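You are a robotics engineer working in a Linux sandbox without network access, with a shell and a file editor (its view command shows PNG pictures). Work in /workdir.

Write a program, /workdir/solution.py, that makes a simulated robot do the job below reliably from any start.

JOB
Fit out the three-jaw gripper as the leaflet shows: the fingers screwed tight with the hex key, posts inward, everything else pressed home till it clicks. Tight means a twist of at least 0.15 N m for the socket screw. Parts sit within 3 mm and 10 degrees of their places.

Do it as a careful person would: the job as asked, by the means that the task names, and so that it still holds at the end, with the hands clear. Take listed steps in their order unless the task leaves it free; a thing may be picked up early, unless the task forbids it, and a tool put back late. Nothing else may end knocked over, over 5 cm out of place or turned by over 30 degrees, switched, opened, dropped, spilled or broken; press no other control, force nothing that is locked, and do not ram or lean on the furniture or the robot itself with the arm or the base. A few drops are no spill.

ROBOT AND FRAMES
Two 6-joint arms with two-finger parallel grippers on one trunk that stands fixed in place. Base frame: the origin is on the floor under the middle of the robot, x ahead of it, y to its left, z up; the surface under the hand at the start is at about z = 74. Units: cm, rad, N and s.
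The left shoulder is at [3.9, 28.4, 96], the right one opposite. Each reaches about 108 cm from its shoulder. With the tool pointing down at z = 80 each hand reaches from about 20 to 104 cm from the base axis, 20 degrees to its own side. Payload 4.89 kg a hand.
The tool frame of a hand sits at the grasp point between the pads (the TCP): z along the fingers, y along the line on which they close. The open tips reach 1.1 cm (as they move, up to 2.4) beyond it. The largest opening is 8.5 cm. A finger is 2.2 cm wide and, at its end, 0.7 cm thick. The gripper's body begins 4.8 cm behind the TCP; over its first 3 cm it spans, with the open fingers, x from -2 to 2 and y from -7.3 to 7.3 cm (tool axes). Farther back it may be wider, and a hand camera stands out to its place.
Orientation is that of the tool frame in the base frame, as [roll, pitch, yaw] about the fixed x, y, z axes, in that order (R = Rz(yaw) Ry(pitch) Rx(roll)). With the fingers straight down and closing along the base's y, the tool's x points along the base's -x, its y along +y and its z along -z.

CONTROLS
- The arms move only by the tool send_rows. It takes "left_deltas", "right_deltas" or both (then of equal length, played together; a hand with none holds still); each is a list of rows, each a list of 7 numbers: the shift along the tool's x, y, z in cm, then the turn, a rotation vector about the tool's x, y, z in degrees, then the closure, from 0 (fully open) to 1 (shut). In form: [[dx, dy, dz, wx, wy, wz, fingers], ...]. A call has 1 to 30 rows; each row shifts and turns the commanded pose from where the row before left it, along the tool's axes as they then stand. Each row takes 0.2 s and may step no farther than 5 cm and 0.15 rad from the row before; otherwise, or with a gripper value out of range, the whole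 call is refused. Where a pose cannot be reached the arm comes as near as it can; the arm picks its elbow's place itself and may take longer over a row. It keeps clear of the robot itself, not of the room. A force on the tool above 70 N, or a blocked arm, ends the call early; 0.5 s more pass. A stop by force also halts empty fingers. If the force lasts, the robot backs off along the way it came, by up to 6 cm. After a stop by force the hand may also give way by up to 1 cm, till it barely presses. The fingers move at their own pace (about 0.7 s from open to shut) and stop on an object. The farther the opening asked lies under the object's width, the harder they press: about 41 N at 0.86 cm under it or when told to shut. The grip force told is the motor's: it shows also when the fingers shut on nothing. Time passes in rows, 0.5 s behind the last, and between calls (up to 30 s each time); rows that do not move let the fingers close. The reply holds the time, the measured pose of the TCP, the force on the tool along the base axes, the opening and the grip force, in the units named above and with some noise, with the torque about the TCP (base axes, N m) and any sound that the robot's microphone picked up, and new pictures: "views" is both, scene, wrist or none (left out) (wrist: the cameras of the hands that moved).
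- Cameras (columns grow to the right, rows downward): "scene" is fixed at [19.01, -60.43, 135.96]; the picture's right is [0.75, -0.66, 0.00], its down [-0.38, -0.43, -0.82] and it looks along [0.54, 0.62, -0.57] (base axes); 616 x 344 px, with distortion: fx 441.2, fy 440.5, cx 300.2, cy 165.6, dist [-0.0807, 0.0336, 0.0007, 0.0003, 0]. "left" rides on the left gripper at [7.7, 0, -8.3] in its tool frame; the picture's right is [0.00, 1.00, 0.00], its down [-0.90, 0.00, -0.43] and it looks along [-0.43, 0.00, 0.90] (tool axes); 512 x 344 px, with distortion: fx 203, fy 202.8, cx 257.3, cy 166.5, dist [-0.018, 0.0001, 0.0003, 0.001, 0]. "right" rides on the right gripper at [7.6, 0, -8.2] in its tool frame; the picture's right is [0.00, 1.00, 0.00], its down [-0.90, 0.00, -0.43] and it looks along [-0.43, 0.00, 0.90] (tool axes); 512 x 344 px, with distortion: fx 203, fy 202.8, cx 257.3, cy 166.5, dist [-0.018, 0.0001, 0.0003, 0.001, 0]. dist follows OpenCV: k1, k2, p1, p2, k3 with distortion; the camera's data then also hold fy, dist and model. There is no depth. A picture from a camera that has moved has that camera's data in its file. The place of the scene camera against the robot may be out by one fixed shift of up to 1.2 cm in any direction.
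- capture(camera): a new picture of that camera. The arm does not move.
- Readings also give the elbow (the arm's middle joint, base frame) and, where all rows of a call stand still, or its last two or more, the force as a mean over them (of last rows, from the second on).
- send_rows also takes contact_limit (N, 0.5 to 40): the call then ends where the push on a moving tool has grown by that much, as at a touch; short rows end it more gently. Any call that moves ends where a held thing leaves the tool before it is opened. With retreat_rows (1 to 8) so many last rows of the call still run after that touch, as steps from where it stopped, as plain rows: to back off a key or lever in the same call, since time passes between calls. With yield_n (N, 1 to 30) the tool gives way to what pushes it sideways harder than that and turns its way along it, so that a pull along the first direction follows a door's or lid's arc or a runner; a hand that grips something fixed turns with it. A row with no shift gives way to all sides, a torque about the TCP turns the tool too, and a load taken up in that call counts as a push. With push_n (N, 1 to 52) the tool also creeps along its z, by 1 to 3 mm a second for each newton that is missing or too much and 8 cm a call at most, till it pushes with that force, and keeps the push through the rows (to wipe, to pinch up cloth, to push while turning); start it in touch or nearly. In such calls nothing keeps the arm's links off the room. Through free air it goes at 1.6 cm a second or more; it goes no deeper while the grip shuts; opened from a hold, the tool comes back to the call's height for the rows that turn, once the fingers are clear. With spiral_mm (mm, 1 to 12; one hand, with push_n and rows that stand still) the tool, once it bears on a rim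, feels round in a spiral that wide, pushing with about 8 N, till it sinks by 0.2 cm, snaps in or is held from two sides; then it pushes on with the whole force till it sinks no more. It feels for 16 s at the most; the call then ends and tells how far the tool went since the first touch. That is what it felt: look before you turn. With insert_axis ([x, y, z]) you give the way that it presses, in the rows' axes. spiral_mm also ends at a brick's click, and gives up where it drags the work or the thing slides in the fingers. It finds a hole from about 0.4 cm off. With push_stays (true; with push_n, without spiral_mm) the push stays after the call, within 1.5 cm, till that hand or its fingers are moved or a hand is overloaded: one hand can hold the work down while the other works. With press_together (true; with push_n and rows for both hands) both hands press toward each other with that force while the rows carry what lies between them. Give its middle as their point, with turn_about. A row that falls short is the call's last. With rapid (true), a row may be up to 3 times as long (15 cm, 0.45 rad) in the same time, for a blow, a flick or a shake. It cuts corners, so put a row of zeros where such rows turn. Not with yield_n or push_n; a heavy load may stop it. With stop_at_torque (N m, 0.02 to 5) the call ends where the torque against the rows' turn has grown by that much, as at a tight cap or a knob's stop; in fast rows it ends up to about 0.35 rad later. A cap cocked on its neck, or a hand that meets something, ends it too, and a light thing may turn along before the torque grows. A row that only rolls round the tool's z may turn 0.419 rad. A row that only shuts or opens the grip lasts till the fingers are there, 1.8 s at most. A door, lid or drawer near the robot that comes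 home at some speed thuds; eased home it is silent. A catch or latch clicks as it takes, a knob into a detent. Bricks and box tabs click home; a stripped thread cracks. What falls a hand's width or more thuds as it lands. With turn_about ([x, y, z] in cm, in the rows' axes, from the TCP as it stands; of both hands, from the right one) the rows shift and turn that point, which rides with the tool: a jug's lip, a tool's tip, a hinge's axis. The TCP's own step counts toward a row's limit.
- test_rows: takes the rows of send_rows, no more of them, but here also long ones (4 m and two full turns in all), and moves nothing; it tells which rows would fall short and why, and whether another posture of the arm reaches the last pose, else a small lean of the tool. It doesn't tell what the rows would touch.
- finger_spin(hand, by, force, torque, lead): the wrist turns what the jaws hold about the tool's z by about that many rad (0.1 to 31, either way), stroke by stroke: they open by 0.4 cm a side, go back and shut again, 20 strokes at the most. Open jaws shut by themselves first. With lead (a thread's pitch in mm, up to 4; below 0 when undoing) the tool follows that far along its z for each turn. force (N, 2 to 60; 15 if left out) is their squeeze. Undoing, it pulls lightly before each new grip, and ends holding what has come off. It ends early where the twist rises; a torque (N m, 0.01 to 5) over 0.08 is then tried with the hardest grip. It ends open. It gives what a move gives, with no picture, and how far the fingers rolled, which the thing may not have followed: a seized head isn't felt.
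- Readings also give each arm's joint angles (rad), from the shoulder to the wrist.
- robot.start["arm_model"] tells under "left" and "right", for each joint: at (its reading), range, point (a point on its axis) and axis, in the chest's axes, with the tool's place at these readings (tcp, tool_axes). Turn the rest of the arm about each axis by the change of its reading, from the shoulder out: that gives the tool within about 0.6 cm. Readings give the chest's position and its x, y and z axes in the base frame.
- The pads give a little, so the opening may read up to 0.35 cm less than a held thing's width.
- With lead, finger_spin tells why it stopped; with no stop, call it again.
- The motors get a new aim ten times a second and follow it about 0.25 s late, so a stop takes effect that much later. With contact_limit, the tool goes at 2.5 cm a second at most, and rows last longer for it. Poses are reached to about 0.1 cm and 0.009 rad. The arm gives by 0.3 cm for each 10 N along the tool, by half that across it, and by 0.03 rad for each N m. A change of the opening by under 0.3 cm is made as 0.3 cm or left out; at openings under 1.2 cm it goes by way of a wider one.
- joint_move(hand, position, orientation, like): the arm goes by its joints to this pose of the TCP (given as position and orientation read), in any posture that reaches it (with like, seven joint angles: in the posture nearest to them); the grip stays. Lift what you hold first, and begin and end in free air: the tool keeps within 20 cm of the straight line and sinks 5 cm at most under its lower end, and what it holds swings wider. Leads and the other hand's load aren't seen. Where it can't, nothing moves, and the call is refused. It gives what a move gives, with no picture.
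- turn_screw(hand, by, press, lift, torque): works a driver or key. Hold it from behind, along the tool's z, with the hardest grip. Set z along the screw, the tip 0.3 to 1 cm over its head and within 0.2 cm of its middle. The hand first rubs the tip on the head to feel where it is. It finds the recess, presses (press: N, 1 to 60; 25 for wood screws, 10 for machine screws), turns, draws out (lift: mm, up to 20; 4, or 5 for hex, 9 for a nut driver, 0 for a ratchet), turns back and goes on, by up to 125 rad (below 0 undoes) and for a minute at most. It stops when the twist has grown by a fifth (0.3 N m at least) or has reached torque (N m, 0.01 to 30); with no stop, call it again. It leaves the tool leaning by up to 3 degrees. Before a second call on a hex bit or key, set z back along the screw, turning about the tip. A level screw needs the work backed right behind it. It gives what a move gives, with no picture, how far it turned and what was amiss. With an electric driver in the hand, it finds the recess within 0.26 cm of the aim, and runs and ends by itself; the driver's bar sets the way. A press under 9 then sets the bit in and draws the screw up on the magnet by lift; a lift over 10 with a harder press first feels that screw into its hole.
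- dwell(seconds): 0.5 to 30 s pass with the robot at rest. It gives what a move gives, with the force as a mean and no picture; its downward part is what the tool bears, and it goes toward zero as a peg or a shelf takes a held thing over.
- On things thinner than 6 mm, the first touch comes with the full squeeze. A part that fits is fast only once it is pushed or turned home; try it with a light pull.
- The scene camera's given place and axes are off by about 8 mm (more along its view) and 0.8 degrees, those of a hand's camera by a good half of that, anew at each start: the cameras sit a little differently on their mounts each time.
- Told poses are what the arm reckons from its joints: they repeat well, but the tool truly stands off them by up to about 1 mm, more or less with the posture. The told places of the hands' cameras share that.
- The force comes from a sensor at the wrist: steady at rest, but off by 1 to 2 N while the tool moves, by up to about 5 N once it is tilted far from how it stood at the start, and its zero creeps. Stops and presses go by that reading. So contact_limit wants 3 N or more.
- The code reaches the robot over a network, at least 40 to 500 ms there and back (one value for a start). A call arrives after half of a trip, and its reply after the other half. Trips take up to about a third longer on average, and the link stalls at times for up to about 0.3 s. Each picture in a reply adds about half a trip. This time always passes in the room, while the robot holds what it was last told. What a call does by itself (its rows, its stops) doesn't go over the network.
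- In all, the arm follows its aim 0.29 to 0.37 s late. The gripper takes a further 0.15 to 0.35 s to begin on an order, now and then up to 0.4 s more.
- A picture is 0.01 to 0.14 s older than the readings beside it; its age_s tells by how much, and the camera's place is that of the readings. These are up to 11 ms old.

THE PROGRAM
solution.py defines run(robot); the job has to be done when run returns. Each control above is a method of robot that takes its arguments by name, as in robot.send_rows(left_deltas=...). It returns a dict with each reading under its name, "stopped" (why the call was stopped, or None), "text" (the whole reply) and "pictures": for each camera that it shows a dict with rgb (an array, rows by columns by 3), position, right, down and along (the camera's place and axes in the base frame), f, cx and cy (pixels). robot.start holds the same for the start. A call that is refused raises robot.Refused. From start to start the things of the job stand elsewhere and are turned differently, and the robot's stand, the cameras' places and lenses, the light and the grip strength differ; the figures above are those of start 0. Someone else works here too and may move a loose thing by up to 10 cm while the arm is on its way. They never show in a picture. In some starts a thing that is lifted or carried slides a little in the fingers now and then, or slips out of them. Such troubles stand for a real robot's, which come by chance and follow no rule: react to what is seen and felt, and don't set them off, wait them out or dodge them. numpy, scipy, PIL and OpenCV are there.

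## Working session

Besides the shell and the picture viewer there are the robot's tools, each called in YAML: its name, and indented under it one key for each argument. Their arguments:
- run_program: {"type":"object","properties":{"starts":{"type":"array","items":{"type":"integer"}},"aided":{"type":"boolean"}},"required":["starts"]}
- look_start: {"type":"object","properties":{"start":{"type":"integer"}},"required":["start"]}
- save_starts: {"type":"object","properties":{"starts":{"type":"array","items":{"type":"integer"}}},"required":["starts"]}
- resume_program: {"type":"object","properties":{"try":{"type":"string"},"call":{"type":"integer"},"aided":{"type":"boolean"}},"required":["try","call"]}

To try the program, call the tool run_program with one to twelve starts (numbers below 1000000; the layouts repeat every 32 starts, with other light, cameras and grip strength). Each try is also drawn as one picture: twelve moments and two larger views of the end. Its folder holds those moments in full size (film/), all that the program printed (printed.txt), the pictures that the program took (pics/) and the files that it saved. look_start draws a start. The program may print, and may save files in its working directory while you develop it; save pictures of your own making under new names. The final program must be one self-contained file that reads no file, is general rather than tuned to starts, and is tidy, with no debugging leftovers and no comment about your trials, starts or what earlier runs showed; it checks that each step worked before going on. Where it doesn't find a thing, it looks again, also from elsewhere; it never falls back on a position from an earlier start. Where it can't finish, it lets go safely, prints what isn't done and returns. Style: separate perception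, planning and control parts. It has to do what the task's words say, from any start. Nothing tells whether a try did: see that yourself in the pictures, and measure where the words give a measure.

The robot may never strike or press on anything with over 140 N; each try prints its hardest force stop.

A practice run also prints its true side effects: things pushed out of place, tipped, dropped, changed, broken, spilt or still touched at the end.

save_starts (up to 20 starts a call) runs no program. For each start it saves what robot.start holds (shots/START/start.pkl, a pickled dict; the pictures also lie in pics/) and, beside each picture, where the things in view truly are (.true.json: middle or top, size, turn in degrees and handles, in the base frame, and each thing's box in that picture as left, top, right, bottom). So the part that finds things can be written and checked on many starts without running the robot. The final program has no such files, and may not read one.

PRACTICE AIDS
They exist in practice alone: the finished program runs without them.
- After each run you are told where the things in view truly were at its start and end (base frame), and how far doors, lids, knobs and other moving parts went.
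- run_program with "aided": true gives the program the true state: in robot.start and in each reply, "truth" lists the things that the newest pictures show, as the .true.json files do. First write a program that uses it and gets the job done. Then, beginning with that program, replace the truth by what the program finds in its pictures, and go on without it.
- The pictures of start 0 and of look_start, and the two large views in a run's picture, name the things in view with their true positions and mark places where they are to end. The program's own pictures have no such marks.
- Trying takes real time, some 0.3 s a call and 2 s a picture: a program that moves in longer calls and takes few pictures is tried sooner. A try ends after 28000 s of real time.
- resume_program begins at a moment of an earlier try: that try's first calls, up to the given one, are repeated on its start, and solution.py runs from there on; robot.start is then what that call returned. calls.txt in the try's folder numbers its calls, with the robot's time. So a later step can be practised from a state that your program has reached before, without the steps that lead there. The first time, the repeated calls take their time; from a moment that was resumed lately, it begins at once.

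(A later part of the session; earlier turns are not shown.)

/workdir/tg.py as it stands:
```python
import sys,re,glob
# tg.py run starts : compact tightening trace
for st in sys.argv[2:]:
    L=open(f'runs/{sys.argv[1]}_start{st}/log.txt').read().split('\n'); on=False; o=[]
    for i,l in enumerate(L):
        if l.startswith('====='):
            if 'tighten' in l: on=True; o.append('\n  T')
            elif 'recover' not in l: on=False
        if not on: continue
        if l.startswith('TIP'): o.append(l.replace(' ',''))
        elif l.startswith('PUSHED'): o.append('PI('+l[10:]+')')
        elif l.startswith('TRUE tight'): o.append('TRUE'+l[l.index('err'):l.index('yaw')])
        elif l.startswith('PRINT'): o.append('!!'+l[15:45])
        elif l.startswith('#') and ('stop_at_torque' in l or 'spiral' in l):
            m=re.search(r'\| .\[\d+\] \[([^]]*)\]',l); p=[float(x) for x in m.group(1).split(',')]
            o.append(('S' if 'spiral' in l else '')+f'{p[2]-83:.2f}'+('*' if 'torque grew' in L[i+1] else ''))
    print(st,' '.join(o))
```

run_program:
  starts: [8,9,16,21,27,29,33,34,35,36,37,52]
  aided: true

```text
start 8: the program ran to its end; ended at 1846 s after 673 calls; force stops 0; side effects: none; picture: runs/026_start8/film.png
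truly, at the start (base frame, cm): gripper finger middle [53.6, -16.6, 76.3], turned -138.0 degrees; gripper finger middle [40.5, -35.4, 76.3], turned 15.0 degrees; gripper finger middle [44.5, -17.6, 76.3], turned 14.0 degrees; brass pusher middle [37.3, 27.4, 75.2], turned 175.0 degrees; blue air coupling middle [56.3, 32.4, 74.8], turned -98.0 degrees; red air coupling middle [42.3, -8.5, 74.8], turned -178.0 degrees; dowel pin middle [72.6, 25.6, 74.5], turned -150.0 degrees; dowel pin middle [61.7, -12.0, 74.9], turned -100.0 degrees; dowel pin middle [45.3, 4.1, 74.5], turned 176.0 degrees; socket screw middle [36.4, 7.2, 74.5], turned -138.0 degrees; socket screw middle [43.4, 15.0, 74.5], turned 51.0 degrees; socket screw middle [41.4, 3.9, 74.5], turned 108.0 degrees; orange finger pad middle [47.9, -24.7, 74.9], turned -142.0 degrees; orange finger pad middle [38.0, -4.9, 74.9], turned -101.0 degrees; orange finger pad middle [70.0, -28.2, 74.9], turned -47.0 degrees; tee-handle hex key middle [55.6, -25.1, 79.5], turned -2.0 degrees
truly, at the end (base frame, cm): gripper finger middle [55.2, -6.9, 83.7], turned -120.0 degrees; gripper finger middle [55.3, 0.9, 83.7], turned 120.0 degrees; gripper finger middle [62.0, -3.0, 83.7], turned 0.0 degrees; brass pusher middle [57.5, -3.0, 81.9], turned 126.0 degrees; blue air coupling middle [49.6, -0.6, 78.6], turned 79.0 degrees; red air coupling middle [49.6, -5.4, 78.6], turned -74.0 degrees; socket screw middle [63.6, -3.0, 81.9], turned 78.0 degrees; socket screw middle [54.5, -8.3, 81.9], turned 122.0 degrees; orange finger pad middle [60.4, -3.0, 85.6], turned -126.0 degrees; orange finger pad middle [56.0, -5.5, 85.6], turned -59.0 degrees; tee-handle hex key middle [55.7, -25.1, 79.5], turned -1.0 degrees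; coupling holder middle [48.0, 20.8, 74.6], turned -90.0 degrees; screw holder middle [59.0, 18.5, 74.8], turned -90.0 degrees; key holder middle [55.6, -25.1, 76.2], turned -92.0 degrees
left 0

start 9: the program ran to its end; ended at 1652 s after 652 calls; force stops 0; side effects: none; picture: runs/026_start9/film.png
truly, at the start (base frame, cm): gripper finger middle [46.8, -29.1, 76.3], turned -93.0 degrees; gripper finger middle [56.6, -38.2, 76.3], turned 24.0 degrees; gripper finger middle [43.6, -22.0, 76.3], turned 160.0 degrees; brass pusher middle [32.6, -13.8, 75.2], turned 133.0 degrees; blue air coupling middle [39.8, -15.0, 74.8], turned 33.0 degrees; red air coupling middle [56.0, 15.9, 74.8], turned -97.0 degrees; dowel pin middle [30.4, 10.8, 74.5], turned 92.0 degrees; dowel pin middle [57.5, 32.9, 74.5], turned -9.0 degrees; dowel pin middle [48.7, -14.1, 74.5], turned 94.0 degrees; socket screw middle [62.1, 27.1, 74.5], turned 123.0 degrees; socket screw middle [53.7, -16.5, 74.5], turned 110.0 degrees; socket screw middle [38.6, -9.8, 75.3], turned 59.0 degrees; orange finger pad middle [31.1, -19.0, 74.9], turned 161.0 degrees; orange finger pad middle [57.2, -10.6, 74.9], turned -104.0 degrees; orange finger pad middle [46.8, -15.8, 74.9], turned 13.0 degrees; tee-handle hex key middle [38.5, -37.7, 79.5], turned -4.0 degrees
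truly, at the end (base frame, cm): gripper finger middle [45.2, -6.9, 83.7], turned -119.0 degrees; gripper finger middle [52.0, -2.9, 83.7], turned 0.0 degrees; gripper finger middle [45.3, 0.8, 83.7], turned 120.0 degrees; brass pusher middle [47.5, -3.0, 81.9], turned -119.0 degrees; blue air coupling middle [39.6, -0.6, 78.6], turned -118.0 degrees; red air coupling middle [39.6, -5.4, 78.6], turned 132.0 degrees; dowel pin middle [45.3, 0.9, 81.4], turned 131.0 degrees; dowel pin middle [52.0, -3.0, 81.4], turned 124.0 degrees; dowel pin middle [45.3, -6.9, 81.3], turned 81.0 degrees; socket screw middle [44.5, 2.3, 81.9], turned 164.0 degrees; socket screw middle [53.6, -3.0, 81.9], turned -102.0 degrees; socket screw middle [44.5, -8.3, 81.9], turned -36.0 degrees; orange finger pad middle [46.0, -5.5, 85.6], turned -176.0 degrees; orange finger pad middle [50.4, -2.9, 85.6], turned 139.0 degrees; orange finger pad middle [46.1, -0.6, 85.6], turned 2.0 degrees; tee-handle hex key middle [38.4, -37.7, 79.5], turned -5.0 degrees
left 0

start 16: the program ran to its end; ended at 1672 s after 640 calls; force stops 0; side effects: none; picture: runs/026_start16/film.png
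truly, at the start (base frame, cm): gripper finger middle [32.1, -27.0, 76.3], turned 100.0 degrees; gripper finger middle [47.4, -14.7, 76.3], turned -87.0 degrees; gripper finger middle [54.2, -17.2, 76.3], turned -39.0 degrees; brass pusher middle [44.1, 17.9, 75.2], turned 142.0 degrees; blue air coupling middle [30.2, 2.3, 74.8], turned -85.0 degrees; red air coupling middle [46.6, 27.8, 74.8], turned 61.0 degrees; dowel pin middle [36.6, 27.9, 74.5], turned 51.0 degrees; dowel pin middle [37.0, 20.8, 74.5], turned 138.0 degrees; dowel pin middle [34.1, 15.0, 74.5], turned -13.0 degrees; socket screw middle [59.8, 37.1, 74.5], turned 142.0 degrees; socket screw middle [53.8, -11.3, 74.5], turned 6.0 degrees; socket screw middle [60.2, -0.5, 75.0], turned -37.0 degrees; orange finger pad middle [36.7, -5.3, 74.9], turned -61.0 degrees; orange finger pad middle [41.4, -12.6, 74.9], turned 137.0 degrees; orange finger pad middle [38.1, -26.1, 74.9], turned -120.0 degrees; tee-handle hex key middle [51.0, -30.9, 79.5], turned 26.0 degrees
truly, at the end (base frame, cm): gripper finger middle [50.2, 5.9, 83.7], turned 120.0 degrees; gripper finger middle [50.3, -1.9, 83.7], turned -119.0 degrees; gripper finger middle [57.0, 2.0, 83.7], turned 1.0 degrees; brass pusher middle [52.5, 2.0, 81.9], turned 106.0 degrees; blue air coupling middle [44.6, 4.4, 78.6], turned -112.0 degrees; red air coupling middle [44.6, -0.4, 78.6], turned 131.0 degrees; dowel pin middle [50.3, -1.9, 81.3], turned 117.0 degrees; socket screw middle [49.5, -3.3, 81.9], turned 135.0 degrees; socket screw middle [49.5, 7.3, 81.9], turned -150.0 degrees; socket screw middle [58.6, 2.0, 81.9], turned -94.0 degrees; orange finger pad middle [55.4, 2.0, 85.6], turned -55.0 degrees; orange finger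 pad middle [51.0, 4.5, 85.6], turned 145.0 degrees; orange finger pad middle [51.1, -0.5, 85.6], turned -105.0 degrees; tee-handle hex key middle [51.1, -30.8, 79.5], turned 26.0 degrees; coupling holder middle [42.8, 25.8, 74.6], turned -88.0 degrees; screw holder middle [54.0, 23.5, 74.8], turned -90.0 degrees
left 0

start 21: the program ran to its end; ended at 1361 s after 408 calls; force stops 0; side effects: none; picture: runs/026_start21/film.png
truly, at the start (base frame, cm): gripper finger middle [32.1, -18.0, 76.3], turned -75.0 degrees; gripper finger middle [51.9, -13.8, 76.3], turned 85.0 degrees; gripper finger middle [35.9, -3.9, 76.3], turned -82.0 degrees; brass pusher middle [41.8, -12.7, 75.2], turned -16.0 degrees; blue air coupling middle [31.1, -1.2, 74.8], turned 48.0 degrees; red air coupling middle [55.2, 36.2, 74.8], turned -86.0 degrees; dowel pin middle [48.0, 11.7, 74.5], turned 89.0 degrees; dowel pin middle [47.9, -8.6, 74.5], turned -113.0 degrees; dowel pin middle [59.7, 13.8, 74.5], turned -55.0 degrees; socket screw middle [36.2, 11.7, 74.5], turned -158.0 degrees; socket screw middle [50.7, 40.8, 74.5], turned -39.0 degrees; socket screw middle [53.8, -6.2, 75.0], turned -126.0 degrees; orange finger pad middle [60.9, -22.1, 74.9], turned 10.0 degrees; orange finger pad middle [59.7, -10.9, 74.9], turned 127.0 degrees; orange finger pad middle [35.7, -12.4, 74.9], turned 109.0 degrees; tee-handle hex key middle [50.4, -34.8, 79.5], turned 18.0 degrees
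truly, at the end (base frame, cm): gripper finger middle [32.1, -18.0, 76.3], turned -75.0 degrees; gripper finger middle [51.9, -13.8, 76.3], turned 85.0 degrees; gripper finger middle [35.9, -3.9, 76.3], turned -82.0 degrees; brass pusher middle [52.5, 2.0, 81.9], turned -119.0 degrees; blue air coupling middle [44.6, 4.4, 78.6], turned -96.0 degrees; red air coupling middle [44.6, -0.4, 78.6], turned 120.0 degrees; dowel pin middle [44.4, -4.2, 76.1], turned 104.0 degrees; dowel pin middle [50.3, 5.9, 81.3], turned 53.0 degrees; dowel pin middle [57.0, 2.0, 81.3], turned 0.0 degrees; socket screw middle [36.2, 11.7, 74.5], turned -158.0 degrees; socket screw middle [50.7, 40.8, 74.5], turned -39.0 degrees; socket screw middle [46.8, -22.1, 74.5], turned 59.0 degrees; orange finger pad middle [60.9, -22.1, 74.9], turned 10.0 degrees; orange finger pad middle [59.7, -10.9, 74.9], turned 127.0 degrees; orange finger pad middle [35.7, -12.4, 74.9], turned 109.0 degrees; tee-handle hex key middle [50.4, -34.8, 79.5], turned 18.0 degrees
left 18

start 27: the program ran to its end; ended at 1596 s after 582 calls; force stops 0; side effects: none; picture: runs/026_start27/film.png
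truly, at the start (base frame, cm): gripper finger middle [52.9, -21.1, 76.3], turned 13.0 degrees; gripper finger middle [62.2, -13.8, 76.3], turned -107.0 degrees; gripper finger middle [42.5, -18.5, 76.3], turned 80.0 degrees; brass pusher middle [31.7, -0.9, 75.2], turned 178.0 degrees; blue air coupling middle [30.7, 5.6, 74.8], turned -108.0 degrees; red air coupling middle [48.0, 31.2, 74.8], turned -58.0 degrees; dowel pin middle [57.3, 9.1, 74.5], turned 3.0 degrees; dowel pin middle [57.3, -11.6, 75.0], turned -66.0 degrees; dowel pin middle [37.8, 3.1, 74.5], turned -94.0 degrees; socket screw middle [64.0, 30.5, 74.5], turned 178.0 degrees; socket screw middle [32.1, 22.0, 74.5], turned 157.0 degrees; socket screw middle [60.0, 26.1, 74.5], turned 128.0 degrees; orange finger pad middle [44.8, 8.6, 74.9], turned 117.0 degrees; orange finger pad middle [62.8, -2.4, 74.9], turned 166.0 degrees; orange finger pad middle [61.6, 3.0, 74.9], turned -6.0 degrees; screw holder middle [54.0, 18.5, 74.8], turned -90.0 degrees
truly, at the end (base frame, cm): gripper finger middle [50.2, 0.9, 83.7], turned 120.0 degrees; gripper finger middle [57.1, -3.0, 83.7], turned 1.0 degrees; gripper finger middle [50.3, -6.9, 83.7], turned -120.0 degrees; brass pusher middle [52.5, -3.0, 81.9], turned -119.0 degrees; blue air coupling middle [44.6, -0.6, 78.6], turned 95.0 degrees; red air coupling middle [44.6, -5.4, 78.6], turned 121.0 degrees; dowel pin middle [50.3, -6.9, 81.3], turned 122.0 degrees; dowel pin middle [57.0, -3.0, 81.4], turned -150.0 degrees; dowel pin middle [50.2, 0.9, 81.4], turned -116.0 degrees; socket screw middle [49.5, 2.3, 81.9], turned -163.0 degrees; socket screw middle [58.6, -3.0, 81.9], turned 97.0 degrees; socket screw middle [49.5, -8.3,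 81.9], turned 141.0 degrees; orange finger pad middle [51.0, -0.4, 85.6], turned 122.0 degrees; orange finger pad middle [55.5, -3.1, 85.6], turned -176.0 degrees; orange finger pad middle [51.1, -5.5, 85.6], turned 112.0 degrees; tee-handle hex key middle [56.3, -39.7, 79.5], turned -35.0 degrees
left 0

start 29: the program ran to its end; ended at 1642 s after 624 calls; force stops 0; side effects: none; picture: runs/026_start29/film.png
truly, at the start (base frame, cm): gripper finger middle [48.8, -32.4, 76.3], turned 50.0 degrees; gripper finger middle [34.4, -30.3, 76.3], turned -166.0 degrees; gripper finger middle [50.5, -9.5, 76.3], turned -11.0 degrees; brass pusher middle [25.7, -5.5, 75.2], turned -138.0 degrees; blue air coupling middle [55.7, 13.6, 74.8], turned -72.0 degrees; red air coupling middle [41.6, 30.3, 74.8], turned -63.0 degrees; dowel pin middle [40.8, 17.4, 74.5], turned -166.0 degrees; dowel pin middle [40.8, -9.9, 74.5], turned -58.0 degrees; dowel pin middle [29.3, 14.9, 74.5], turned 165.0 degrees; socket screw middle [49.8, 9.5, 75.3], turned 159.0 degrees; socket screw middle [26.7, 7.7, 74.5], turned -153.0 degrees; socket screw middle [42.4, 37.4, 74.5], turned 42.0 degrees; orange finger pad middle [34.7, 12.1, 74.9], turned -31.0 degrees; orange finger pad middle [34.5, -10.7, 74.9], turned -28.0 degrees; orange finger pad middle [32.3, -4.7, 74.9], turned 82.0 degrees; tee-handle hex key middle [40.7, -22.1, 79.5], turned -9.0 degrees
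truly, at the end (base frame, cm): gripper finger middle [45.3, 5.9, 83.7], turned 120.0 degrees; gripper finger middle [45.2, -1.9, 83.7], turned -120.0 degrees; gripper finger middle [52.0, 2.0, 83.7], turned -1.0 degrees; brass pusher middle [47.5, 2.0, 81.9], turned -119.0 degrees; blue air coupling middle [39.6, 4.4, 78.6], turned 75.0 degrees; red air coupling middle [39.6, -0.4, 78.6], turned 135.0 degrees; dowel pin middle [45.3, 5.9, 81.3], turned -107.0 degrees; dowel pin middle [45.3, -1.9, 81.3], turned 116.0 degrees; socket screw middle [44.5, 7.3, 81.9], turned -134.0 degrees; socket screw middle [44.5, -3.3, 81.9], turned 135.0 degrees; socket screw middle [53.6, 2.0, 81.9], turned 93.0 degrees; orange finger pad middle [50.4, 2.0, 85.6], turned -24.0 degrees; orange finger pad middle [46.1, 4.5, 85.6], turned -25.0 degrees; orange finger pad middle [46.0, -0.6, 85.6], turned 89.0 degrees; screw holder middle [49.0, 23.5, 74.8], turned -90.0 degrees; tee-handle hex key middle [40.6, -22.1, 79.5], turned -8.0 degrees
left 0

start 33: the program ran to its end; ended at 1434 s after 558 calls; force stops 0; side effects: none; picture: runs/026_start33/film.png
truly, at the start (base frame, cm): gripper finger middle [63.8, -19.3, 76.3], turned -88.0 degrees; gripper finger middle [41.1, -13.3, 76.3], turned 75.0 degrees; gripper finger middle [49.4, -18.2, 76.3], turned -36.0 degrees; brass pusher middle [65.1, 35.0, 75.2], turned 171.0 degrees; blue air coupling middle [58.0, 7.9, 74.8], turned -128.0 degrees; red air coupling middle [45.7, 22.9, 74.8], turned -22.0 degrees; dowel pin middle [68.2, 9.3, 74.5], turned -159.0 degrees; dowel pin middle [72.3, -12.2, 74.5], turned 40.0 degrees; dowel pin middle [51.3, 8.8, 74.5], turned 154.0 degrees; socket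 screw middle [42.1, -4.6, 74.5], turned 126.0 degrees; socket screw middle [71.1, 22.2, 74.5], turned 141.0 degrees; socket screw middle [50.1, 30.6, 74.5], turned 110.0 degrees; orange finger pad middle [63.1, 9.0, 74.9], turned 130.0 degrees; orange finger pad middle [51.1, -27.3, 74.9], turned 112.0 degrees; orange finger pad middle [71.7, -28.8, 74.9], turned 113.0 degrees; tee-handle hex key middle [55.0, -37.5, 79.5], turned 35.0 degrees
truly, at the end (base frame, cm): gripper finger middle [67.0, -3.0, 83.7], turned 0.0 degrees; gripper finger middle [60.2, -6.9, 83.7], turned -120.0 degrees; gripper finger middle [60.2, 0.9, 83.7], turned 120.0 degrees; brass pusher middle [62.5, -3.0, 81.9], turned 121.0 degrees; blue air coupling middle [54.6, -0.6, 78.6], turned 83.0 degrees; red air coupling middle [54.6, -5.4, 78.6], turned 122.0 degrees; dowel pin middle [60.2, -6.9, 81.4], turned -117.0 degrees; dowel pin middle [60.2, 0.9, 81.4], turned 126.0 degrees; socket screw middle [68.6, -3.0, 81.9], turned -103.0 degrees; socket screw middle [59.5, -8.3, 81.9], turned 139.0 degrees; socket screw middle [59.4, 2.3, 81.9], turned 49.0 degrees; orange finger pad middle [65.4, -3.0, 85.6], turned 177.0 degrees; orange finger pad middle [61.0, -5.5, 85.6], turned 126.0 degrees; orange finger pad middle [61.0, -0.5, 85.6], turned 146.0 degrees; tee-handle hex key middle [55.0, -37.5, 79.5], turned 35.0 degrees; key holder middle [55.0, -37.5, 76.2], turned -55.0 degrees
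left 0

start 34: the program ran to its end; ended at 1424 s after 543 calls; force stops 0; side effects: none; picture: runs/026_start34/film.png
truly, at the start (base frame, cm): gripper finger middle [54.8, -10.6, 76.3], turned 149.0 degrees; gripper finger middle [38.9, -12.5, 76.3], turned 111.0 degrees; gripper finger middle [57.7, -21.4, 76.3], turned 106.0 degrees; brass pusher middle [35.3, 7.7, 75.2], turned 40.0 degrees; blue air coupling middle [49.3, 34.5, 74.8], turned 79.0 degrees; red air coupling middle [25.9, 20.1, 74.8], turned 13.0 degrees; dowel pin middle [29.3, 11.1, 74.5], turned 2.0 degrees; dowel pin middle [57.1, 39.7, 74.5], turned 67.0 degrees; dowel pin middle [56.9, -2.3, 74.5], turned 24.0 degrees; socket screw middle [51.7, 11.0, 74.5], turned 91.0 degrees; socket screw middle [57.9, 21.0, 74.5], turned 37.0 degrees; socket screw middle [25.4, 4.1, 74.5], turned 156.0 degrees; orange finger pad middle [52.7, -24.4, 74.9], turned 167.0 degrees; orange finger pad middle [48.9, -23.7, 74.9], turned 5.0 degrees; orange finger pad middle [46.1, -17.1, 74.9], turned 174.0 degrees; tee-handle hex key middle [41.5, -35.3, 79.5], turned 3.0 degrees
truly, at the end (base frame, cm): gripper finger middle [51.9, 2.0, 83.7], turned -1.0 degrees; brass pusher middle [47.5, 2.0, 81.9], turned 26.0 degrees; blue air coupling middle [39.6, 4.4, 78.6], turned 76.0 degrees; socket screw middle [44.5, -3.3, 81.9], turned 111.0 degrees; tee-handle hex key middle [41.4, -35.3, 79.5], turned 3.0 degrees; key holder middle [41.5, -35.3, 76.2], turned -87.0 degrees; screw holder middle [49.0, 23.5, 74.8], turned -90.0 degrees; coupling holder middle [38.0, 25.8, 74.6], turned -90.0 degrees; stores carton middle [78.9, 32.8, 77.9], turned -87.0 degrees; stores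 carton middle [78.5, -46.3, 77.8], turned -91.0 degrees; stores carton middle [79.2, 49.0, 78.9], turned -88.0 degrees; stores carton middle [79.9, -29.8, 78.4], turned -95.0 degrees; gripper leaflet middle [72.0, 2.1, 87.3], turned -94.0 degrees
left 0

start 35: the program ran to its end; ended at 2821 s after 1276 calls; force stops 1, the hardest at 70 N; side effects: none; picture: runs/026_start35/film.png
truly, at the start (base frame, cm): gripper finger middle [65.9, -11.6, 76.3], turned -114.0 degrees; gripper finger middle [41.8, 2.2, 76.3], turned 41.0 degrees; gripper finger middle [51.8, -10.2, 76.3], turned -29.0 degrees; brass pusher middle [51.2, -19.1, 75.2], turned 131.0 degrees; blue air coupling middle [68.0, 35.5, 74.8], turned 173.0 degrees; red air coupling middle [56.4, 34.5, 74.8], turned 26.0 degrees; dowel pin middle [34.9, 6.8, 74.5], turned -88.0 degrees; dowel pin middle [67.1, 27.5, 74.5], turned -50.0 degrees; dowel pin middle [63.0, 37.2, 74.5], turned -160.0 degrees; socket screw middle [36.8, 20.5, 74.5], turned 94.0 degrees; socket screw middle [43.2, 15.5, 74.5], turned 137.0 degrees; socket screw middle [40.2, 24.9, 74.5], turned -5.0 degrees; orange finger pad middle [68.3, 8.7, 74.9], turned -150.0 degrees; orange finger pad middle [37.7, 11.6, 74.9], turned 9.0 degrees; orange finger pad middle [40.3, -15.2, 74.9], turned 26.0 degrees; tee-handle hex key middle [54.2, -37.5, 79.5], turned 34.0 degrees
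truly, at the end (base frame, cm): gripper finger middle [62.1, 2.1, 83.7], turned -2.0 degrees; gripper finger middle [55.3, 5.9, 83.7], turned 119.0 degrees; gripper finger middle [55.2, -2.0, 83.7], turned -120.0 degrees; brass pusher middle [57.5, 2.0, 81.9], turned -120.0 degrees; blue air coupling middle [49.6, 4.4, 78.6], turned 74.0 degrees; red air coupling middle [49.6, -0.4, 78.6], turned 126.0 degrees; dowel pin middle [55.2, -1.9, 81.4], turned -18.0 degrees; dowel pin middle [62.0, 2.0, 81.4], turned 9.0 degrees; socket screw middle [54.4, 7.3, 82.7], turned -152.0 degrees; socket screw middle [39.3, 3.5, 74.5], turned 87.0 degrees; socket screw middle [63.6, 2.0, 82.7], turned 120.0 degrees; orange finger pad middle [68.3, 8.7, 74.9], turned -150.0 degrees; orange finger pad middle [37.7, 11.6, 74.9], turned 9.0 degrees; orange finger pad middle [40.3, -15.2, 74.9], turned 26.0 degrees; tee-handle hex key middle [54.2, -37.5, 79.5], turned 34.0 degrees; key holder middle [54.2, -37.5, 76.2], turned -56.0 degrees
left 12

start 36: the program ran to its end; ended at 721 s after 303 calls; force stops 13, the hardest at 83 N; side effects: none; picture: runs/026_start36/film.png
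truly, at the start (base frame, cm): gripper finger middle [57.8, -36.9, 76.3], turned -81.0 degrees; gripper finger middle [34.9, -18.4, 76.3], turned 176.0 degrees; gripper finger middle [34.7, -6.3, 76.3], turned -109.0 degrees; brass pusher middle [46.3, -15.3, 75.2], turned 106.0 degrees; blue air coupling middle [45.6, 34.2, 74.8], turned 76.0 degrees; red air coupling middle [38.1, 3.2, 74.8], turned -50.0 degrees; dowel pin middle [31.8, 29.3, 74.5], turned -73.0 degrees; dowel pin middle [46.5, 9.9, 74.5], turned 133.0 degrees; dowel pin middle [59.6, 3.4, 75.3], turned -90.0 degrees; socket screw middle [58.1, 33.0, 74.5], turned 89.0 degrees; socket screw middle [48.2, 28.6, 74.5], turned -9.0 degrees; socket screw middle [64.4, 24.0, 74.5], turned -107.0 degrees; orange finger pad middle [66.4, -31.1, 74.9], turned 175.0 degrees; orange finger pad middle [39.3, -4.0, 74.9], turned -123.0 degrees; orange finger pad middle [48.6, -32.4, 74.9], turned 152.0 degrees; tee-handle hex key middle [38.5, -28.9, 79.5], turned -28.0 degrees
truly, at the end (base frame, cm): gripper finger middle [34.5, -9.1, 76.3], turned 2.0 degrees; gripper finger middle [34.9, -18.4, 76.3], turned 176.0 degrees; gripper finger middle [57.0, -3.0, 83.7], turned -23.0 degrees; brass pusher middle [52.5, -3.0, 81.9], turned -119.0 degrees; blue air coupling middle [44.6, -0.6, 78.6], turned 75.0 degrees; red air coupling middle [44.6, -5.4, 78.6], turned 119.0 degrees; dowel pin middle [50.2, 0.9, 81.3], turned 84.0 degrees; dowel pin middle [57.0, -3.0, 81.4], turned 127.0 degrees; dowel pin middle [50.3, -6.9, 81.3], turned 2.0 degrees; socket screw middle [58.1, 33.0, 74.5], turned 89.0 degrees; socket screw middle [48.2, 28.6, 74.5], turned -9.0 degrees; socket screw middle [64.4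, 24.0, 74.5], turned -107.0 degrees; orange finger pad middle [66.4, -31.1, 74.9], turned 175.0 degrees; orange finger pad middle [39.3, -4.0, 74.9], turned -123.0 degrees; orange finger pad middle [48.6, -32.4, 74.9], turned 152.0 degrees; tee-handle hex key middle [38.5, -28.9, 79.5], turned -28.0 degrees
left 16

start 37: the program ran to its end; ended at 1649 s after 618 calls; force stops 0; side effects: none; picture: runs/026_start37/film.png
truly, at the start (base frame, cm): gripper finger middle [63.0, -32.2, 76.3], turned 31.0 degrees; gripper finger middle [49.6, -16.6, 76.3], turned 167.0 degrees; gripper finger middle [62.3, -8.2, 76.3], turned 104.0 degrees; brass pusher middle [44.6, 11.4, 75.2], turned -68.0 degrees; blue air coupling middle [55.5, 22.4, 74.8], turned 37.0 degrees; red air coupling middle [80.2, 37.7, 74.8], turned -65.0 degrees; dowel pin middle [70.9, 26.8, 74.5], turned 51.0 degrees; dowel pin middle [71.9, -10.0, 74.5], turned -173.0 degrees; dowel pin middle [40.6, 35.6, 74.5], turned 94.0 degrees; socket screw middle [77.2, 31.1, 74.5], turned -126.0 degrees; socket screw middle [47.1, -6.5, 74.5], turned 157.0 degrees; socket screw middle [44.6, 4.7, 74.5], turned -93.0 degrees; orange finger pad middle [57.2, -8.8, 74.9], turned 139.0 degrees; orange finger pad middle [52.4, -9.9, 74.9], turned 14.0 degrees; orange finger pad middle [70.3, -6.2, 74.9], turned -125.0 degrees; tee-handle hex key middle [50.9, -29.9, 79.5], turned 28.0 degrees
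truly, at the end (base frame, cm): gripper finger middle [67.0, 7.0, 83.7], turned -1.0 degrees; gripper finger middle [60.2, 3.1, 83.7], turned -122.0 degrees; gripper finger middle [60.3, 10.9, 83.7], turned 119.0 degrees; brass pusher middle [62.5, 7.0, 81.9], turned 120.0 degrees; blue air coupling middle [54.6, 9.4, 78.6], turned 94.0 degrees; red air coupling middle [54.6, 4.6, 78.6], turned 123.0 degrees; dowel pin middle [60.2, 3.1, 81.4], turned 91.0 degrees; dowel pin middle [60.3, 10.9, 81.3], turned 87.0 degrees; socket screw middle [59.5, 12.3, 81.9], turned 174.0 degrees; socket screw middle [59.5, 1.7, 81.9], turned -56.0 degrees; orange finger pad middle [65.4, 7.0, 85.6], turned 142.0 degrees; orange finger pad middle [61.0, 4.5, 85.6], turned 19.0 degrees; orange finger pad middle [61.1, 9.5, 85.6], turned -103.0 degrees; tee-handle hex key middle [50.8, -30.0, 79.5], turned 29.0 degrees; coupling holder middle [53.0, 30.8, 74.6], turned -90.0 degrees; key holder middle [50.9, -29.9, 76.2], turned -62.0 degrees
left 0

start 52: the program ran to its end; ended at 1668 s after 673 calls; force stops 0; side effects: none; picture: runs/026_start52/film.png
truly, at the start (base frame, cm): gripper finger middle [37.1, -1.4, 76.3], turned -101.0 degrees; gripper finger middle [54.0, -25.7, 76.3], turned 171.0 degrees; gripper finger middle [60.8, -10.8, 76.3], turned 103.0 degrees; brass pusher middle [45.5, -13.1, 75.2], turned 14.0 degrees; blue air coupling middle [45.5, 17.9, 74.8], turned -170.0 degrees; red air coupling middle [58.4, 34.1, 74.8], turned 95.0 degrees; dowel pin middle [53.8, -6.6, 75.0], turned -127.0 degrees; dowel pin middle [52.4, 34.4, 74.5], turned -118.0 degrees; dowel pin middle [32.1, 15.8, 74.5], turned 51.0 degrees;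 socket screw middle [37.2, 30.3, 74.5], turned -96.0 degrees; socket screw middle [35.7, 11.0, 74.5], turned 64.0 degrees; socket screw middle [61.9, -0.4, 74.5], turned -1.0 degrees; orange finger pad middle [46.4, -20.3, 74.9], turned 58.0 degrees; orange finger pad middle [40.8, -11.9, 74.9], turned 148.0 degrees; orange finger pad middle [35.6, -12.1, 74.9], turned 163.0 degrees; screw holder middle [54.0, 23.5, 74.8], turned -90.0 degrees
truly, at the end (base frame, cm): gripper finger middle [50.3, -1.9, 83.7], turned -120.0 degrees; gripper finger middle [50.3, 5.9, 83.7], turned 118.0 degrees; gripper finger middle [57.0, 2.0, 83.7], turned -1.0 degrees; brass pusher middle [52.5, 2.0, 81.9], turned -118.0 degrees; blue air coupling middle [44.6, 4.4, 78.6], turned 93.0 degrees; red air coupling middle [44.6, -0.4, 78.6], turned 153.0 degrees; socket screw middle [49.5, 7.3, 81.9], turned 167.0 degrees; socket screw middle [58.6, 2.0, 81.9], turned 78.0 degrees; socket screw middle [49.5, -3.3, 81.9], turned 46.0 degrees; orange finger pad middle [55.4, 2.1, 85.6], turned 75.0 degrees; orange finger pad middle [51.0, 4.5, 85.6], turned 156.0 degrees; orange finger pad middle [51.1, -0.6, 85.6], turned 159.0 degrees; tee-handle hex key middle [50.6, -38.4, 79.5], turned -26.0 degrees; key holder middle [50.5, -38.3, 76.2], turned -116.0 degrees; coupling holder middle [43.0, 25.8, 74.6], turned -90.0 degrees; screw holder middle [54.0, 23.5, 74.8], turned -90.0 degrees
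left 0
```

```bash
cd /workdir; grep -v "^02.* 16/16" first.txt | head -20; grep -c "16/16" first.txt; for s in 8 9 16 21 27 29 33 34 35 36 37 52; do echo "== $s: $(grep -h "PRINT\|Traceback" runs/026_start$s/log.txt | sed 's/PRINT Trouble: //; s/; the commanded.*//' | cut -c1-90 | uniq -c | awk '{$1=$1};1' | tr '\n' '|' | cut -c1-900)"; done; python3 tg.py 026 8 9 16 27 29 33 34 37 52 | cut -c1-250
```

```text
      key (0, 0) [-11.  -24.5   5.5] q0.23 [-1.49 -0.89  0.  ] tilt 0 true 0
      MISSED tee-handle hex key [ -9.5 -23.6   5.5] tilt 0
      blue coupling (90, 0) [ 1.7 32.3  1.1] q0.32 [-0.18 -0.27  0.3 ] tilt 86 true 90
      pin (90, 0) [7.2 6.3 1.5] q0.38 [ 0.15 -0.01  0.17] tilt 117 true 90
      screw (90, 0) [-1.   7.9  1.5] q0.25 [-0.99 -0.06  0.2 ] tilt 67 true 81
      pin (90, 0) [ 4.3 -9.1  0.8] q0.25 [ 0.06 -0.07 -0.1 ] tilt 90 true 109
      screw (90, 0) [-1.1  7.9  1.5] q0.25 [-1.04 -0.03  0.2 ] tilt 69 true 81
      pin (90, 0) [ 4.2 -9.1  0.9] q0.25 [ 0.05 -0.06 -0.  ] tilt 90 true 109
32
== 8: 1 a move was stopped (stopped in row 8 (right hand): the held thing left the tool|
== 9: 1 the fingers did not close on the pin|1 a move was stopped (stopped in row 2 (right hand): the held thing left the tool|1 the screw slipped from the fingers|
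== 16: 1 the fingers did not close on the blue coupling|1 a move was stopped (stopped in row 2 (right hand): the held thing left the tool|1 a move was stopped (stopped in row 12 (right hand): the held thing left the tool|
== 21: 1 a move was stopped (stopped in row 9 (right hand): the held thing left the tool|12 the pin is not where it was seen|
== 27: 
== 29: 1 a move was stopped (stopped in row 2 (left hand): the held thing left the tool|
== 33: 
== 34: 1 the fingers did not close on the pusher|
== 35: 2 the fingers did not close on the screw|11 no good grip on a screw was found|
== 36: 2 a move was stopped (stopped in row 3 (right hand): the force on the tool passed its limit|1 a move was stopped (stopped in row 7 (right hand): the force on the tool passed its limit|1 a move was stopped (stopped in row 1 (right hand): the force on the tool passed its limit|1 a move was stopped (stopped in row 3 (right hand): the force on the tool passed its limit|5 a move was stopped (stopped in row 7 (right hand): the force on the tool passed its limit|2 a move was stopped (stopped in row 3 (right hand): the force on the tool passed its limit|
== 37: 1 the fingers did not close on the blue coupling|1 a move was stopped (stopped in row 17 (left hand): the held thing left the tool|1 a move was stopped (stopped in row 1 (right hand): the held thing left the tool|
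== 52: 1 a move was stopped (stopped in row 17 (right hand): the held thing left the tool|1 a move was stopped (stopped in row 11 (left hand): the held thing left the tool|
8 
  T TIP[-0.14,0.09,9.25] 9.76 9.64 9.55 9.44 9.35 9.71 9.61 9.55 9.71* TIP[-0.1,0.02,9.69] TRUEerr [-0.01 -0.    0.8 ]  
  T 10.18 10.18 10.00 10.11 9.97 9.74 9.62 9.51* TRUEerr [-0.06 -0.01  0.8 ]  
  T 10.84 10.74 10.66 TIP[-0.06,0.01,10.32]
9 
  T TIP[-0.18,0.0,9.19] 9.70 9.61 9.52 9.39 9.32 9.47 9.80 9.35* TIP[-0.1,-0.01,9.5] TRUEerr [0.   0.09 0.8 ]  
  T 9.99 9.90 9.79 9.67 9.58 9.48 9.40 9.33* TRUEerr [-0.06  0.06  0.8 ]  
  T 10.00 9.88 10.33 10.19 10.13 10.02 9.90 9.89* TIP[-0.1,-0.01,10.02] TRUEerr [-0.03  0.09  0.8 ] 
16 
  T TIP[-0.16,0.02,9.19] 10.04 9.97 9.97 9.77 9.66 9.57 10.01 9.91* TIP[-0.22,-0.02,10.26] TRUEerr [-0.  -0.   0.8]  
  T 10.77 10.65 10.64 TIP[-0.14,-0.02,10.28] 10.49 10.38 10.31 TIP[-0.04,-0.02,10.67] 
  T TIP[0.0,-0.05,9.47] 9.36 9.31* TRUEerr [-0.07 -0.05  0.8 ]  
  T 9.98 10.26 10.17 9.71 9.58 9.49 9.38 9.29* TRUEerr [-0.03 -0.02  0.8 ] 
27 
  T TIP[-0.04,-0.07,9.17] 9.68 9.58 9.47 9.36 9.25 9.14 9.07 9.03* TRUEerr [0.02 0.01 0.8 ]  
  T 9.83 9.57 9.70 9.41 9.32 9.20 9.10 9.16* TIP[-0.04,-0.02,9.19] TRUEerr [-0.04 -0.03  0.8 ]  
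  T 9.67 9.57 9.48 9.37 9.24 9.16 9.04 9.03* TRUEerr [-0.02  0.01  0.8 ] 
29 
  T TIP[-0.04,0.01,9.22] 9.71 9.60 9.49 9.39 9.30 9.18 9.53 9.51* TIP[0.0,-0.02,9.66] TRUEerr [-0.    0.04  0.8 ]  
  T 10.16 10.06 9.97 9.86 9.75 9.65 9.52 9.52* TRUEerr [-0.07 -0.    0.8 ]  
  T 10.18 10.07 9.97 9.86 10.04 9.95 9.83 9.82* TIP[0.04,-0.02,9.93] TRUEerr [-0.04  0.03  0.8 ] 
33 
  T TIP[-0.14,-0.08,9.16] 9.71 9.57 9.48 9.38 9.26 9.18 9.17 9.05 9.17* TIP[-0.12,-0.02,9.14] TRUEerr [0.02 0.05 0.8 ]  
  T 9.68 9.57 9.46 9.36 9.26 9.14 9.06 8.99* TRUEerr [0.06 0.01 0.8 ]  
  T 9.66 9.57 9.45 9.34 9.25 9.13 9.28 8.99* TRUEerr [-0.02  0.05  0.8 ] 
34 
  T TIP[-0.08,-0.02,9.24] 9.76 9.65 9.53 9.46 9.32 9.22 9.13 9.09* TRUEerr [-0.    0.02  0.8 ]  
  T 9.77 9.64 9.54 9.42 9.32 9.24 9.13 9.10* TRUEerr [-0.06 -0.03  0.8 ]  
  T 9.77 9.65 9.54 9.44 9.33 9.23 9.12 9.10* TRUEerr [-0.04  0.01  0.8 ] 
37 
  T TIP[-0.16,-0.02,9.26] 9.78 9.70 9.58 9.48 9.38 9.27 10.00 9.90 9.93* TIP[0.02,-0.0,9.91] TRUEerr [0.02 0.02 0.8 ]  
  T 10.52 10.33 10.21 10.13 10.04 9.93 10.40 TIP[0.02,0.0,10.65] 
  T 9.74 9.66 10.01 9.98 9.92 9.78 9.68 9.67 9.53* TIP[0.02,0.0,9.91] TRUEerr [-0.02  0.03  0.8 ] 
52 
  T TIP[-0.2,-0.04,9.18] 9.67 9.53 9.47 9.35 9.23 9.15 9.06 9.82* TIP[0.0,0.0,10.12] TRUEerr [-0.01  0.01  0.8 ]  
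  T 10.63 10.49 10.40 10.30 10.18 10.09 9.99 9.96* TRUEerr [-0.06 -0.01  0.8 ]  
  T 10.63 10.54 10.41 11.03 TIP[0.16,-0.0,10.82]
```

```bash
cd /workdir && n=$(grep -n "===== finger" runs/026_start36/log.txt | head -1 | cut -d: -f1); sed -n "$n,\$p" runs/026_start36/log.txt | sed 's/; the commanded.*//; s/Tz[-0-9.]* //' | cut -c1-200 | head -75
```

```text
===== finger
#240  t=595.9 {} | l[13] [49.99, 34.98, 101.97] lean[-0.0, -0.1] yaw-0.2 F[0.0, -0.8, 0.5] g0.0/30.9 
#241  t=600.2 {'views': 'wrist'} | r[16] [34.64, -6.35, 84.53] lean[-0.1, -0.2] yaw69.2 F[-0.8, 0.2, 0.8] g3.65/0.0 PIC37 
TRUE sight same=True q=0.50 (0, 0) head=0 finger [-17.9  -3.3   2.3] err [-0.05 -0.02  0.  ] yaw -109.0 tilt 0
GRIP right finger (0, 0) ready True held [0.  0.  0.3] w 2.0 3.6
#242  t=601.6 {} | r[2] [34.66, -6.33, 81.57] lean[-0.1, -0.2] yaw70.1 F[-0.4, 0.0, 0.4] g3.65/0.0 
#243  t=605.4 {'contact_limit': 4} | r[15] [34.65, -6.31, 76.6] lean[-0.1, -0.2] yaw70.1 F[-1.1, 0.3, 0.4] g3.65/0.0 
#244  t=606.9 {} | r[1] [34.64, -6.31, 76.6] lean[-0.2, -0.3] yaw70.1 F[-1.1, 0.0, 0.6] g1.99/38.3 
#245  t=608.1 {} | r[2] [34.66, -6.32, 80.66] lean[-0.1, -0.3] yaw70.1 F[-0.9, -0.1, -0.3] g1.99/37.4 
#246  t=612.6 {} | r[19] [57.03, -2.97, 86.2] lean[0.1, -0.4] yaw179.7 F[-0.6, 0.3, -0.2] g1.99/37.6 
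#247  t=615.0 {'contact_limit': 4} | r[13] [57.06, -2.98, 85.05] lean[-0.0, 0.1] yaw179.7 F[-1.0, 0.1, -0.8] g1.99/38.2 
      >> stopped in row 9 (right hand): the force on the tool changed by as much as was asked
#248  t=621.4 {'push_n': 8, 'spiral_mm': 4} | r[4] [57.04, -3.1, 84.05] lean[0.5, -0.4] yaw180.3 F[-0.9, 1.1, 0.8] g1.99/38.0 
      >> the right tool went since the first touch: [-0.04, -0.12, 0.01] / stopped in row 4 (right hand): it sank and bears again, or is held from two sides
#249  t=622.7 {} | r[1] [57.04, -3.1, 84.04] lean[0.5, -0.4] yaw180.3 F[-0.8, 0.2, 0.3] g3.24/0.0 
#250  t=624.1 {} | r[3] [56.99, -3.21, 88.01] lean[0.6, -0.4] yaw180.3 F[-0.8, 0.0, -0.1] g3.24/0.1 
#251  t=625.2 {} | r[2] [55.33, -2.96, 90.33] lean[-0.1, 0.0] yaw179.8 F[-0.5, -0.2, -0.1] g3.24/0.0 
#252  t=626.6 {} | r[1] [55.33, -2.95, 90.33] lean[-0.1, 0.0] yaw179.8 F[-0.6, 0.1, 0.4] g0.0/26.3 
#253  t=629.7 {'contact_limit': 4} | r[14] [55.33, -2.9, 88.38] lean[-0.1, 0.0] yaw179.8 F[-1.1, -0.3, 1.1] g0.0/26.4 
      >> stopped in row 13 (right hand): the force on the tool changed by as much as was asked
#254  t=631.3 {'push_n': 6} | r[4] [55.33, -2.9, 88.37] lean[-0.1, 0.0] yaw179.8 F[-2.3, -0.5, 7.1] g0.0/27.8 
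#255  t=632.6 {} | r[3] [55.3, -2.94, 92.11] lean[-0.1, 0.0] yaw179.8 F[-0.9, 0.2, -0.4] g0.0/27.4 
#256 capture t=None {'camera': 'right'} PIC38 
      >> taken
TRUE pressed proud=-0.03 finger [4.5 0.  9.7] err [-0.01  0.11 -0.  ] yaw 0.0 tilt 0
===== finger
#257  t=639.6 {} | r[30] [57.55, -33.72, 93.95] lean[0.2, -0.1] yaw-56.6 F[-1.0, 0.4, 0.2] g3.6/0.1 
#258  t=641.9 {'views': 'wrist'} | r[8] [57.75, -36.91, 84.57] lean[0.2, 0.2] yaw-81.0 F[-0.6, 0.1, 0.9] g3.6/0.0 PIC39 
TRUE sight same=True q=0.46 (0, 0) head=0 finger [  5.2 -34.    2.3] err [ 0.02 -0.05  0.  ] yaw -81.0 tilt 0
GRIP right finger (0, 0) ready True held [0.  0.  0.3] w 2.0 3.6
#259  t=643.3 {} | r[2] [57.78, -36.92, 81.64] lean[0.1, 0.2] yaw-81.5 F[-0.7, 0.1, 0.5] g3.6/0.1 
#260  t=647.0 {'contact_limit': 4} | r[15] [57.78, -36.93, 76.62] lean[0.1, 0.2] yaw-81.5 F[-0.5, -0.3, 0.2] g3.6/0.1 
#261  t=648.6 {} | r[1] [57.78, -36.93, 76.63] lean[0.1, 0.2] yaw-81.5 F[-0.3, -0.1, 0.5] g1.99/37.7 
#262  t=649.7 {} | r[2] [57.74, -36.9, 79.67] lean[0.1, 0.2] yaw-81.5 F[-0.9, 0.3, -0.7] g1.99/38.1 
#263  t=656.3 {} | r[29] [50.47, 1.02, 88.2] lean[-0.1, -0.3] yaw119.4 F[-5.6, -5.3, 42.6] g1.01/37.2 
#264  t=657.4 {} | r[3] [50.65, 1.04, 88.22] lean[0.0, -0.3] yaw120.0 F[-0.5, -0.6, 5.4] g0.96/37.8 
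      >> stopped in row 3 (right hand): the force on the tool passed its limit at 83 N (the readings are from after the stop)
PRINT Trouble: a move was stopped (stopped in row 3 (right hand): the force on the tool passed its limit at 83 N (the readings are from after the stop)
===== recover
#265  t=658.5 {} | r[2] [50.62, 1.02, 91.11] lean[0.1, -0.2] yaw119.9 F[-0.7, -0.1, -0.2] g0.96/37.3 
LAY finger off 0
#266  t=662.5 {} | r[16] [33.02, -8.96, 79.97] lean[0.1, -0.7] yaw31.9 F[-6.1, -2.9, 41.8] g1.01/38.0 
#267  t=663.5 {} | r[3] [33.21, -8.87, 80.01] lean[-0.1, -0.7] yaw31.8 F[-0.2, -0.6, 6.0] g1.01/37.8 
      >> stopped in row 3 (right hand): the force on the tool passed its limit at 78 N (the readings are from after the stop)
PRINT Trouble: a move was stopped (stopped in row 3 (right hand): the force on the tool passed its limit at 78 N (the readings are from after the stop)
===== recover
#268  t=664.7 {} | r[2] [33.1, -8.93, 82.9] lean[-0.0, -0.6] yaw31.9 F[-1.0, 0.0, -0.6] g1.01/38.2 
LAY finger off 0
#269  t=667.0 {} | r[7] [33.23, -8.9, 80.05] lean[0.3, 0.2] yaw32.0 F[-1.8, -0.6, 2.3] g1.01/37.7 
      >> stopped in row 7 (right hand): the force on the tool passed its limit at 70 N (the readings are from after the stop)
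PRINT Trouble: a move was stopped (stopped in row 7 (right hand): the force on the tool passed its limit at 70 N (the readings are from after the stop)
===== recover
#270  t=668.2 {} | r[2] [33.21, -8.89, 82.99] lean[0.3, 0.1] yaw32.0 F[-0.8, 0.3, -0.3] g1.01/37.8 
LAY finger off 0
#271  t=670.4 {} | r[7] [33.33, -8.8, 79.93] lean[0.6, -0.8] yaw31.9 F[2.4, 1.4, 34.9] g1.01/37.5 
#272  t=671.7 {} | r[3] [33.4, -8.69, 79.81] lean[0.7, -0.9] yaw32.0 F[7.1, 8.5, 63.8] g1.01/38.1 
#273  t=672.4 {} | r[3] [33.42, -8.73, 79.62] lean[0.5, -0.7] yaw31.9 F[-0.5, 0.0, 0.4] g1.01/37.9 
      >> stopped in row 1 (right hand): the force on the tool passed its limit at 70 N (the readings are from after the stop)
PRINT Trouble: a move was stopped (stopped in row 1 (right hand): the force on the tool passed its limit at 70 N (the readings are from after the stop)
===== recover
#274  t=673.5 {} | r[2] [33.47, -8.78, 82.79] lean[0.6, -0.8] yaw31.9 F[-1.0, 0.3, -0.5] g1.01/37.9 
LAY finger off 0
#275  t=675.7 {} | r[7] [33.25, -8.87, 79.58] lean[0.6, -0.7] yaw31.9 F[1.0, 0.4, 25.1] g1.01/37.7 
#276  t=677.0 {} | r[3] [33.26, -8.86, 79.58] lean[0.4, -0.4] yaw32.1 F[2.4, 4.7, 53.0] g1.01/37.8 
#277  t=678.1 {} | r[3] [33.24, -8.87, 79.59] lean[0.2, -0.4] yaw32.1 F[-1.0, -0.6, 4.0] g1.01/37.6 
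      >> stopped in row 3 (right hand): the force on the tool passed its limit at 76 N (the readings are from after the stop)
PRINT Trouble: a move was stopped (stopped in row 3 (right hand): the force on the tool passed its limit at 76 N (the readings are from after the stop)
===== recover
#278  t=679.2 {} | r[2] [33.33, -8.88, 82.52] lean[0.3, -0.3] yaw32.1 F[-0.8, 0.3, -0.4] g1.01/38.1 
LAY finger off 0
#279  t=681.6 {} | r[7] [33.11, -9.0, 79.59] lean[0.3, 0.2] yaw32.1 F[-1.0, -0.2, 1.8] g1.01/37.9 
      >> stopped in row 7 (right hand): the force on the tool passed its limit at 70 N (the readings are from after the stop)
PRINT Trouble: a move was stopped (stopped in row 7 (right hand): the force on the tool passed its limit at 70 N (the readings are from after the stop)
===== recover
#280  t=682.8 {} | r[2] [33.09, -9.03, 82.55] lean[0.3, 0.2] yaw32.1 F[-0.8, 0.5, -0.8] g1.01/38.3 
```

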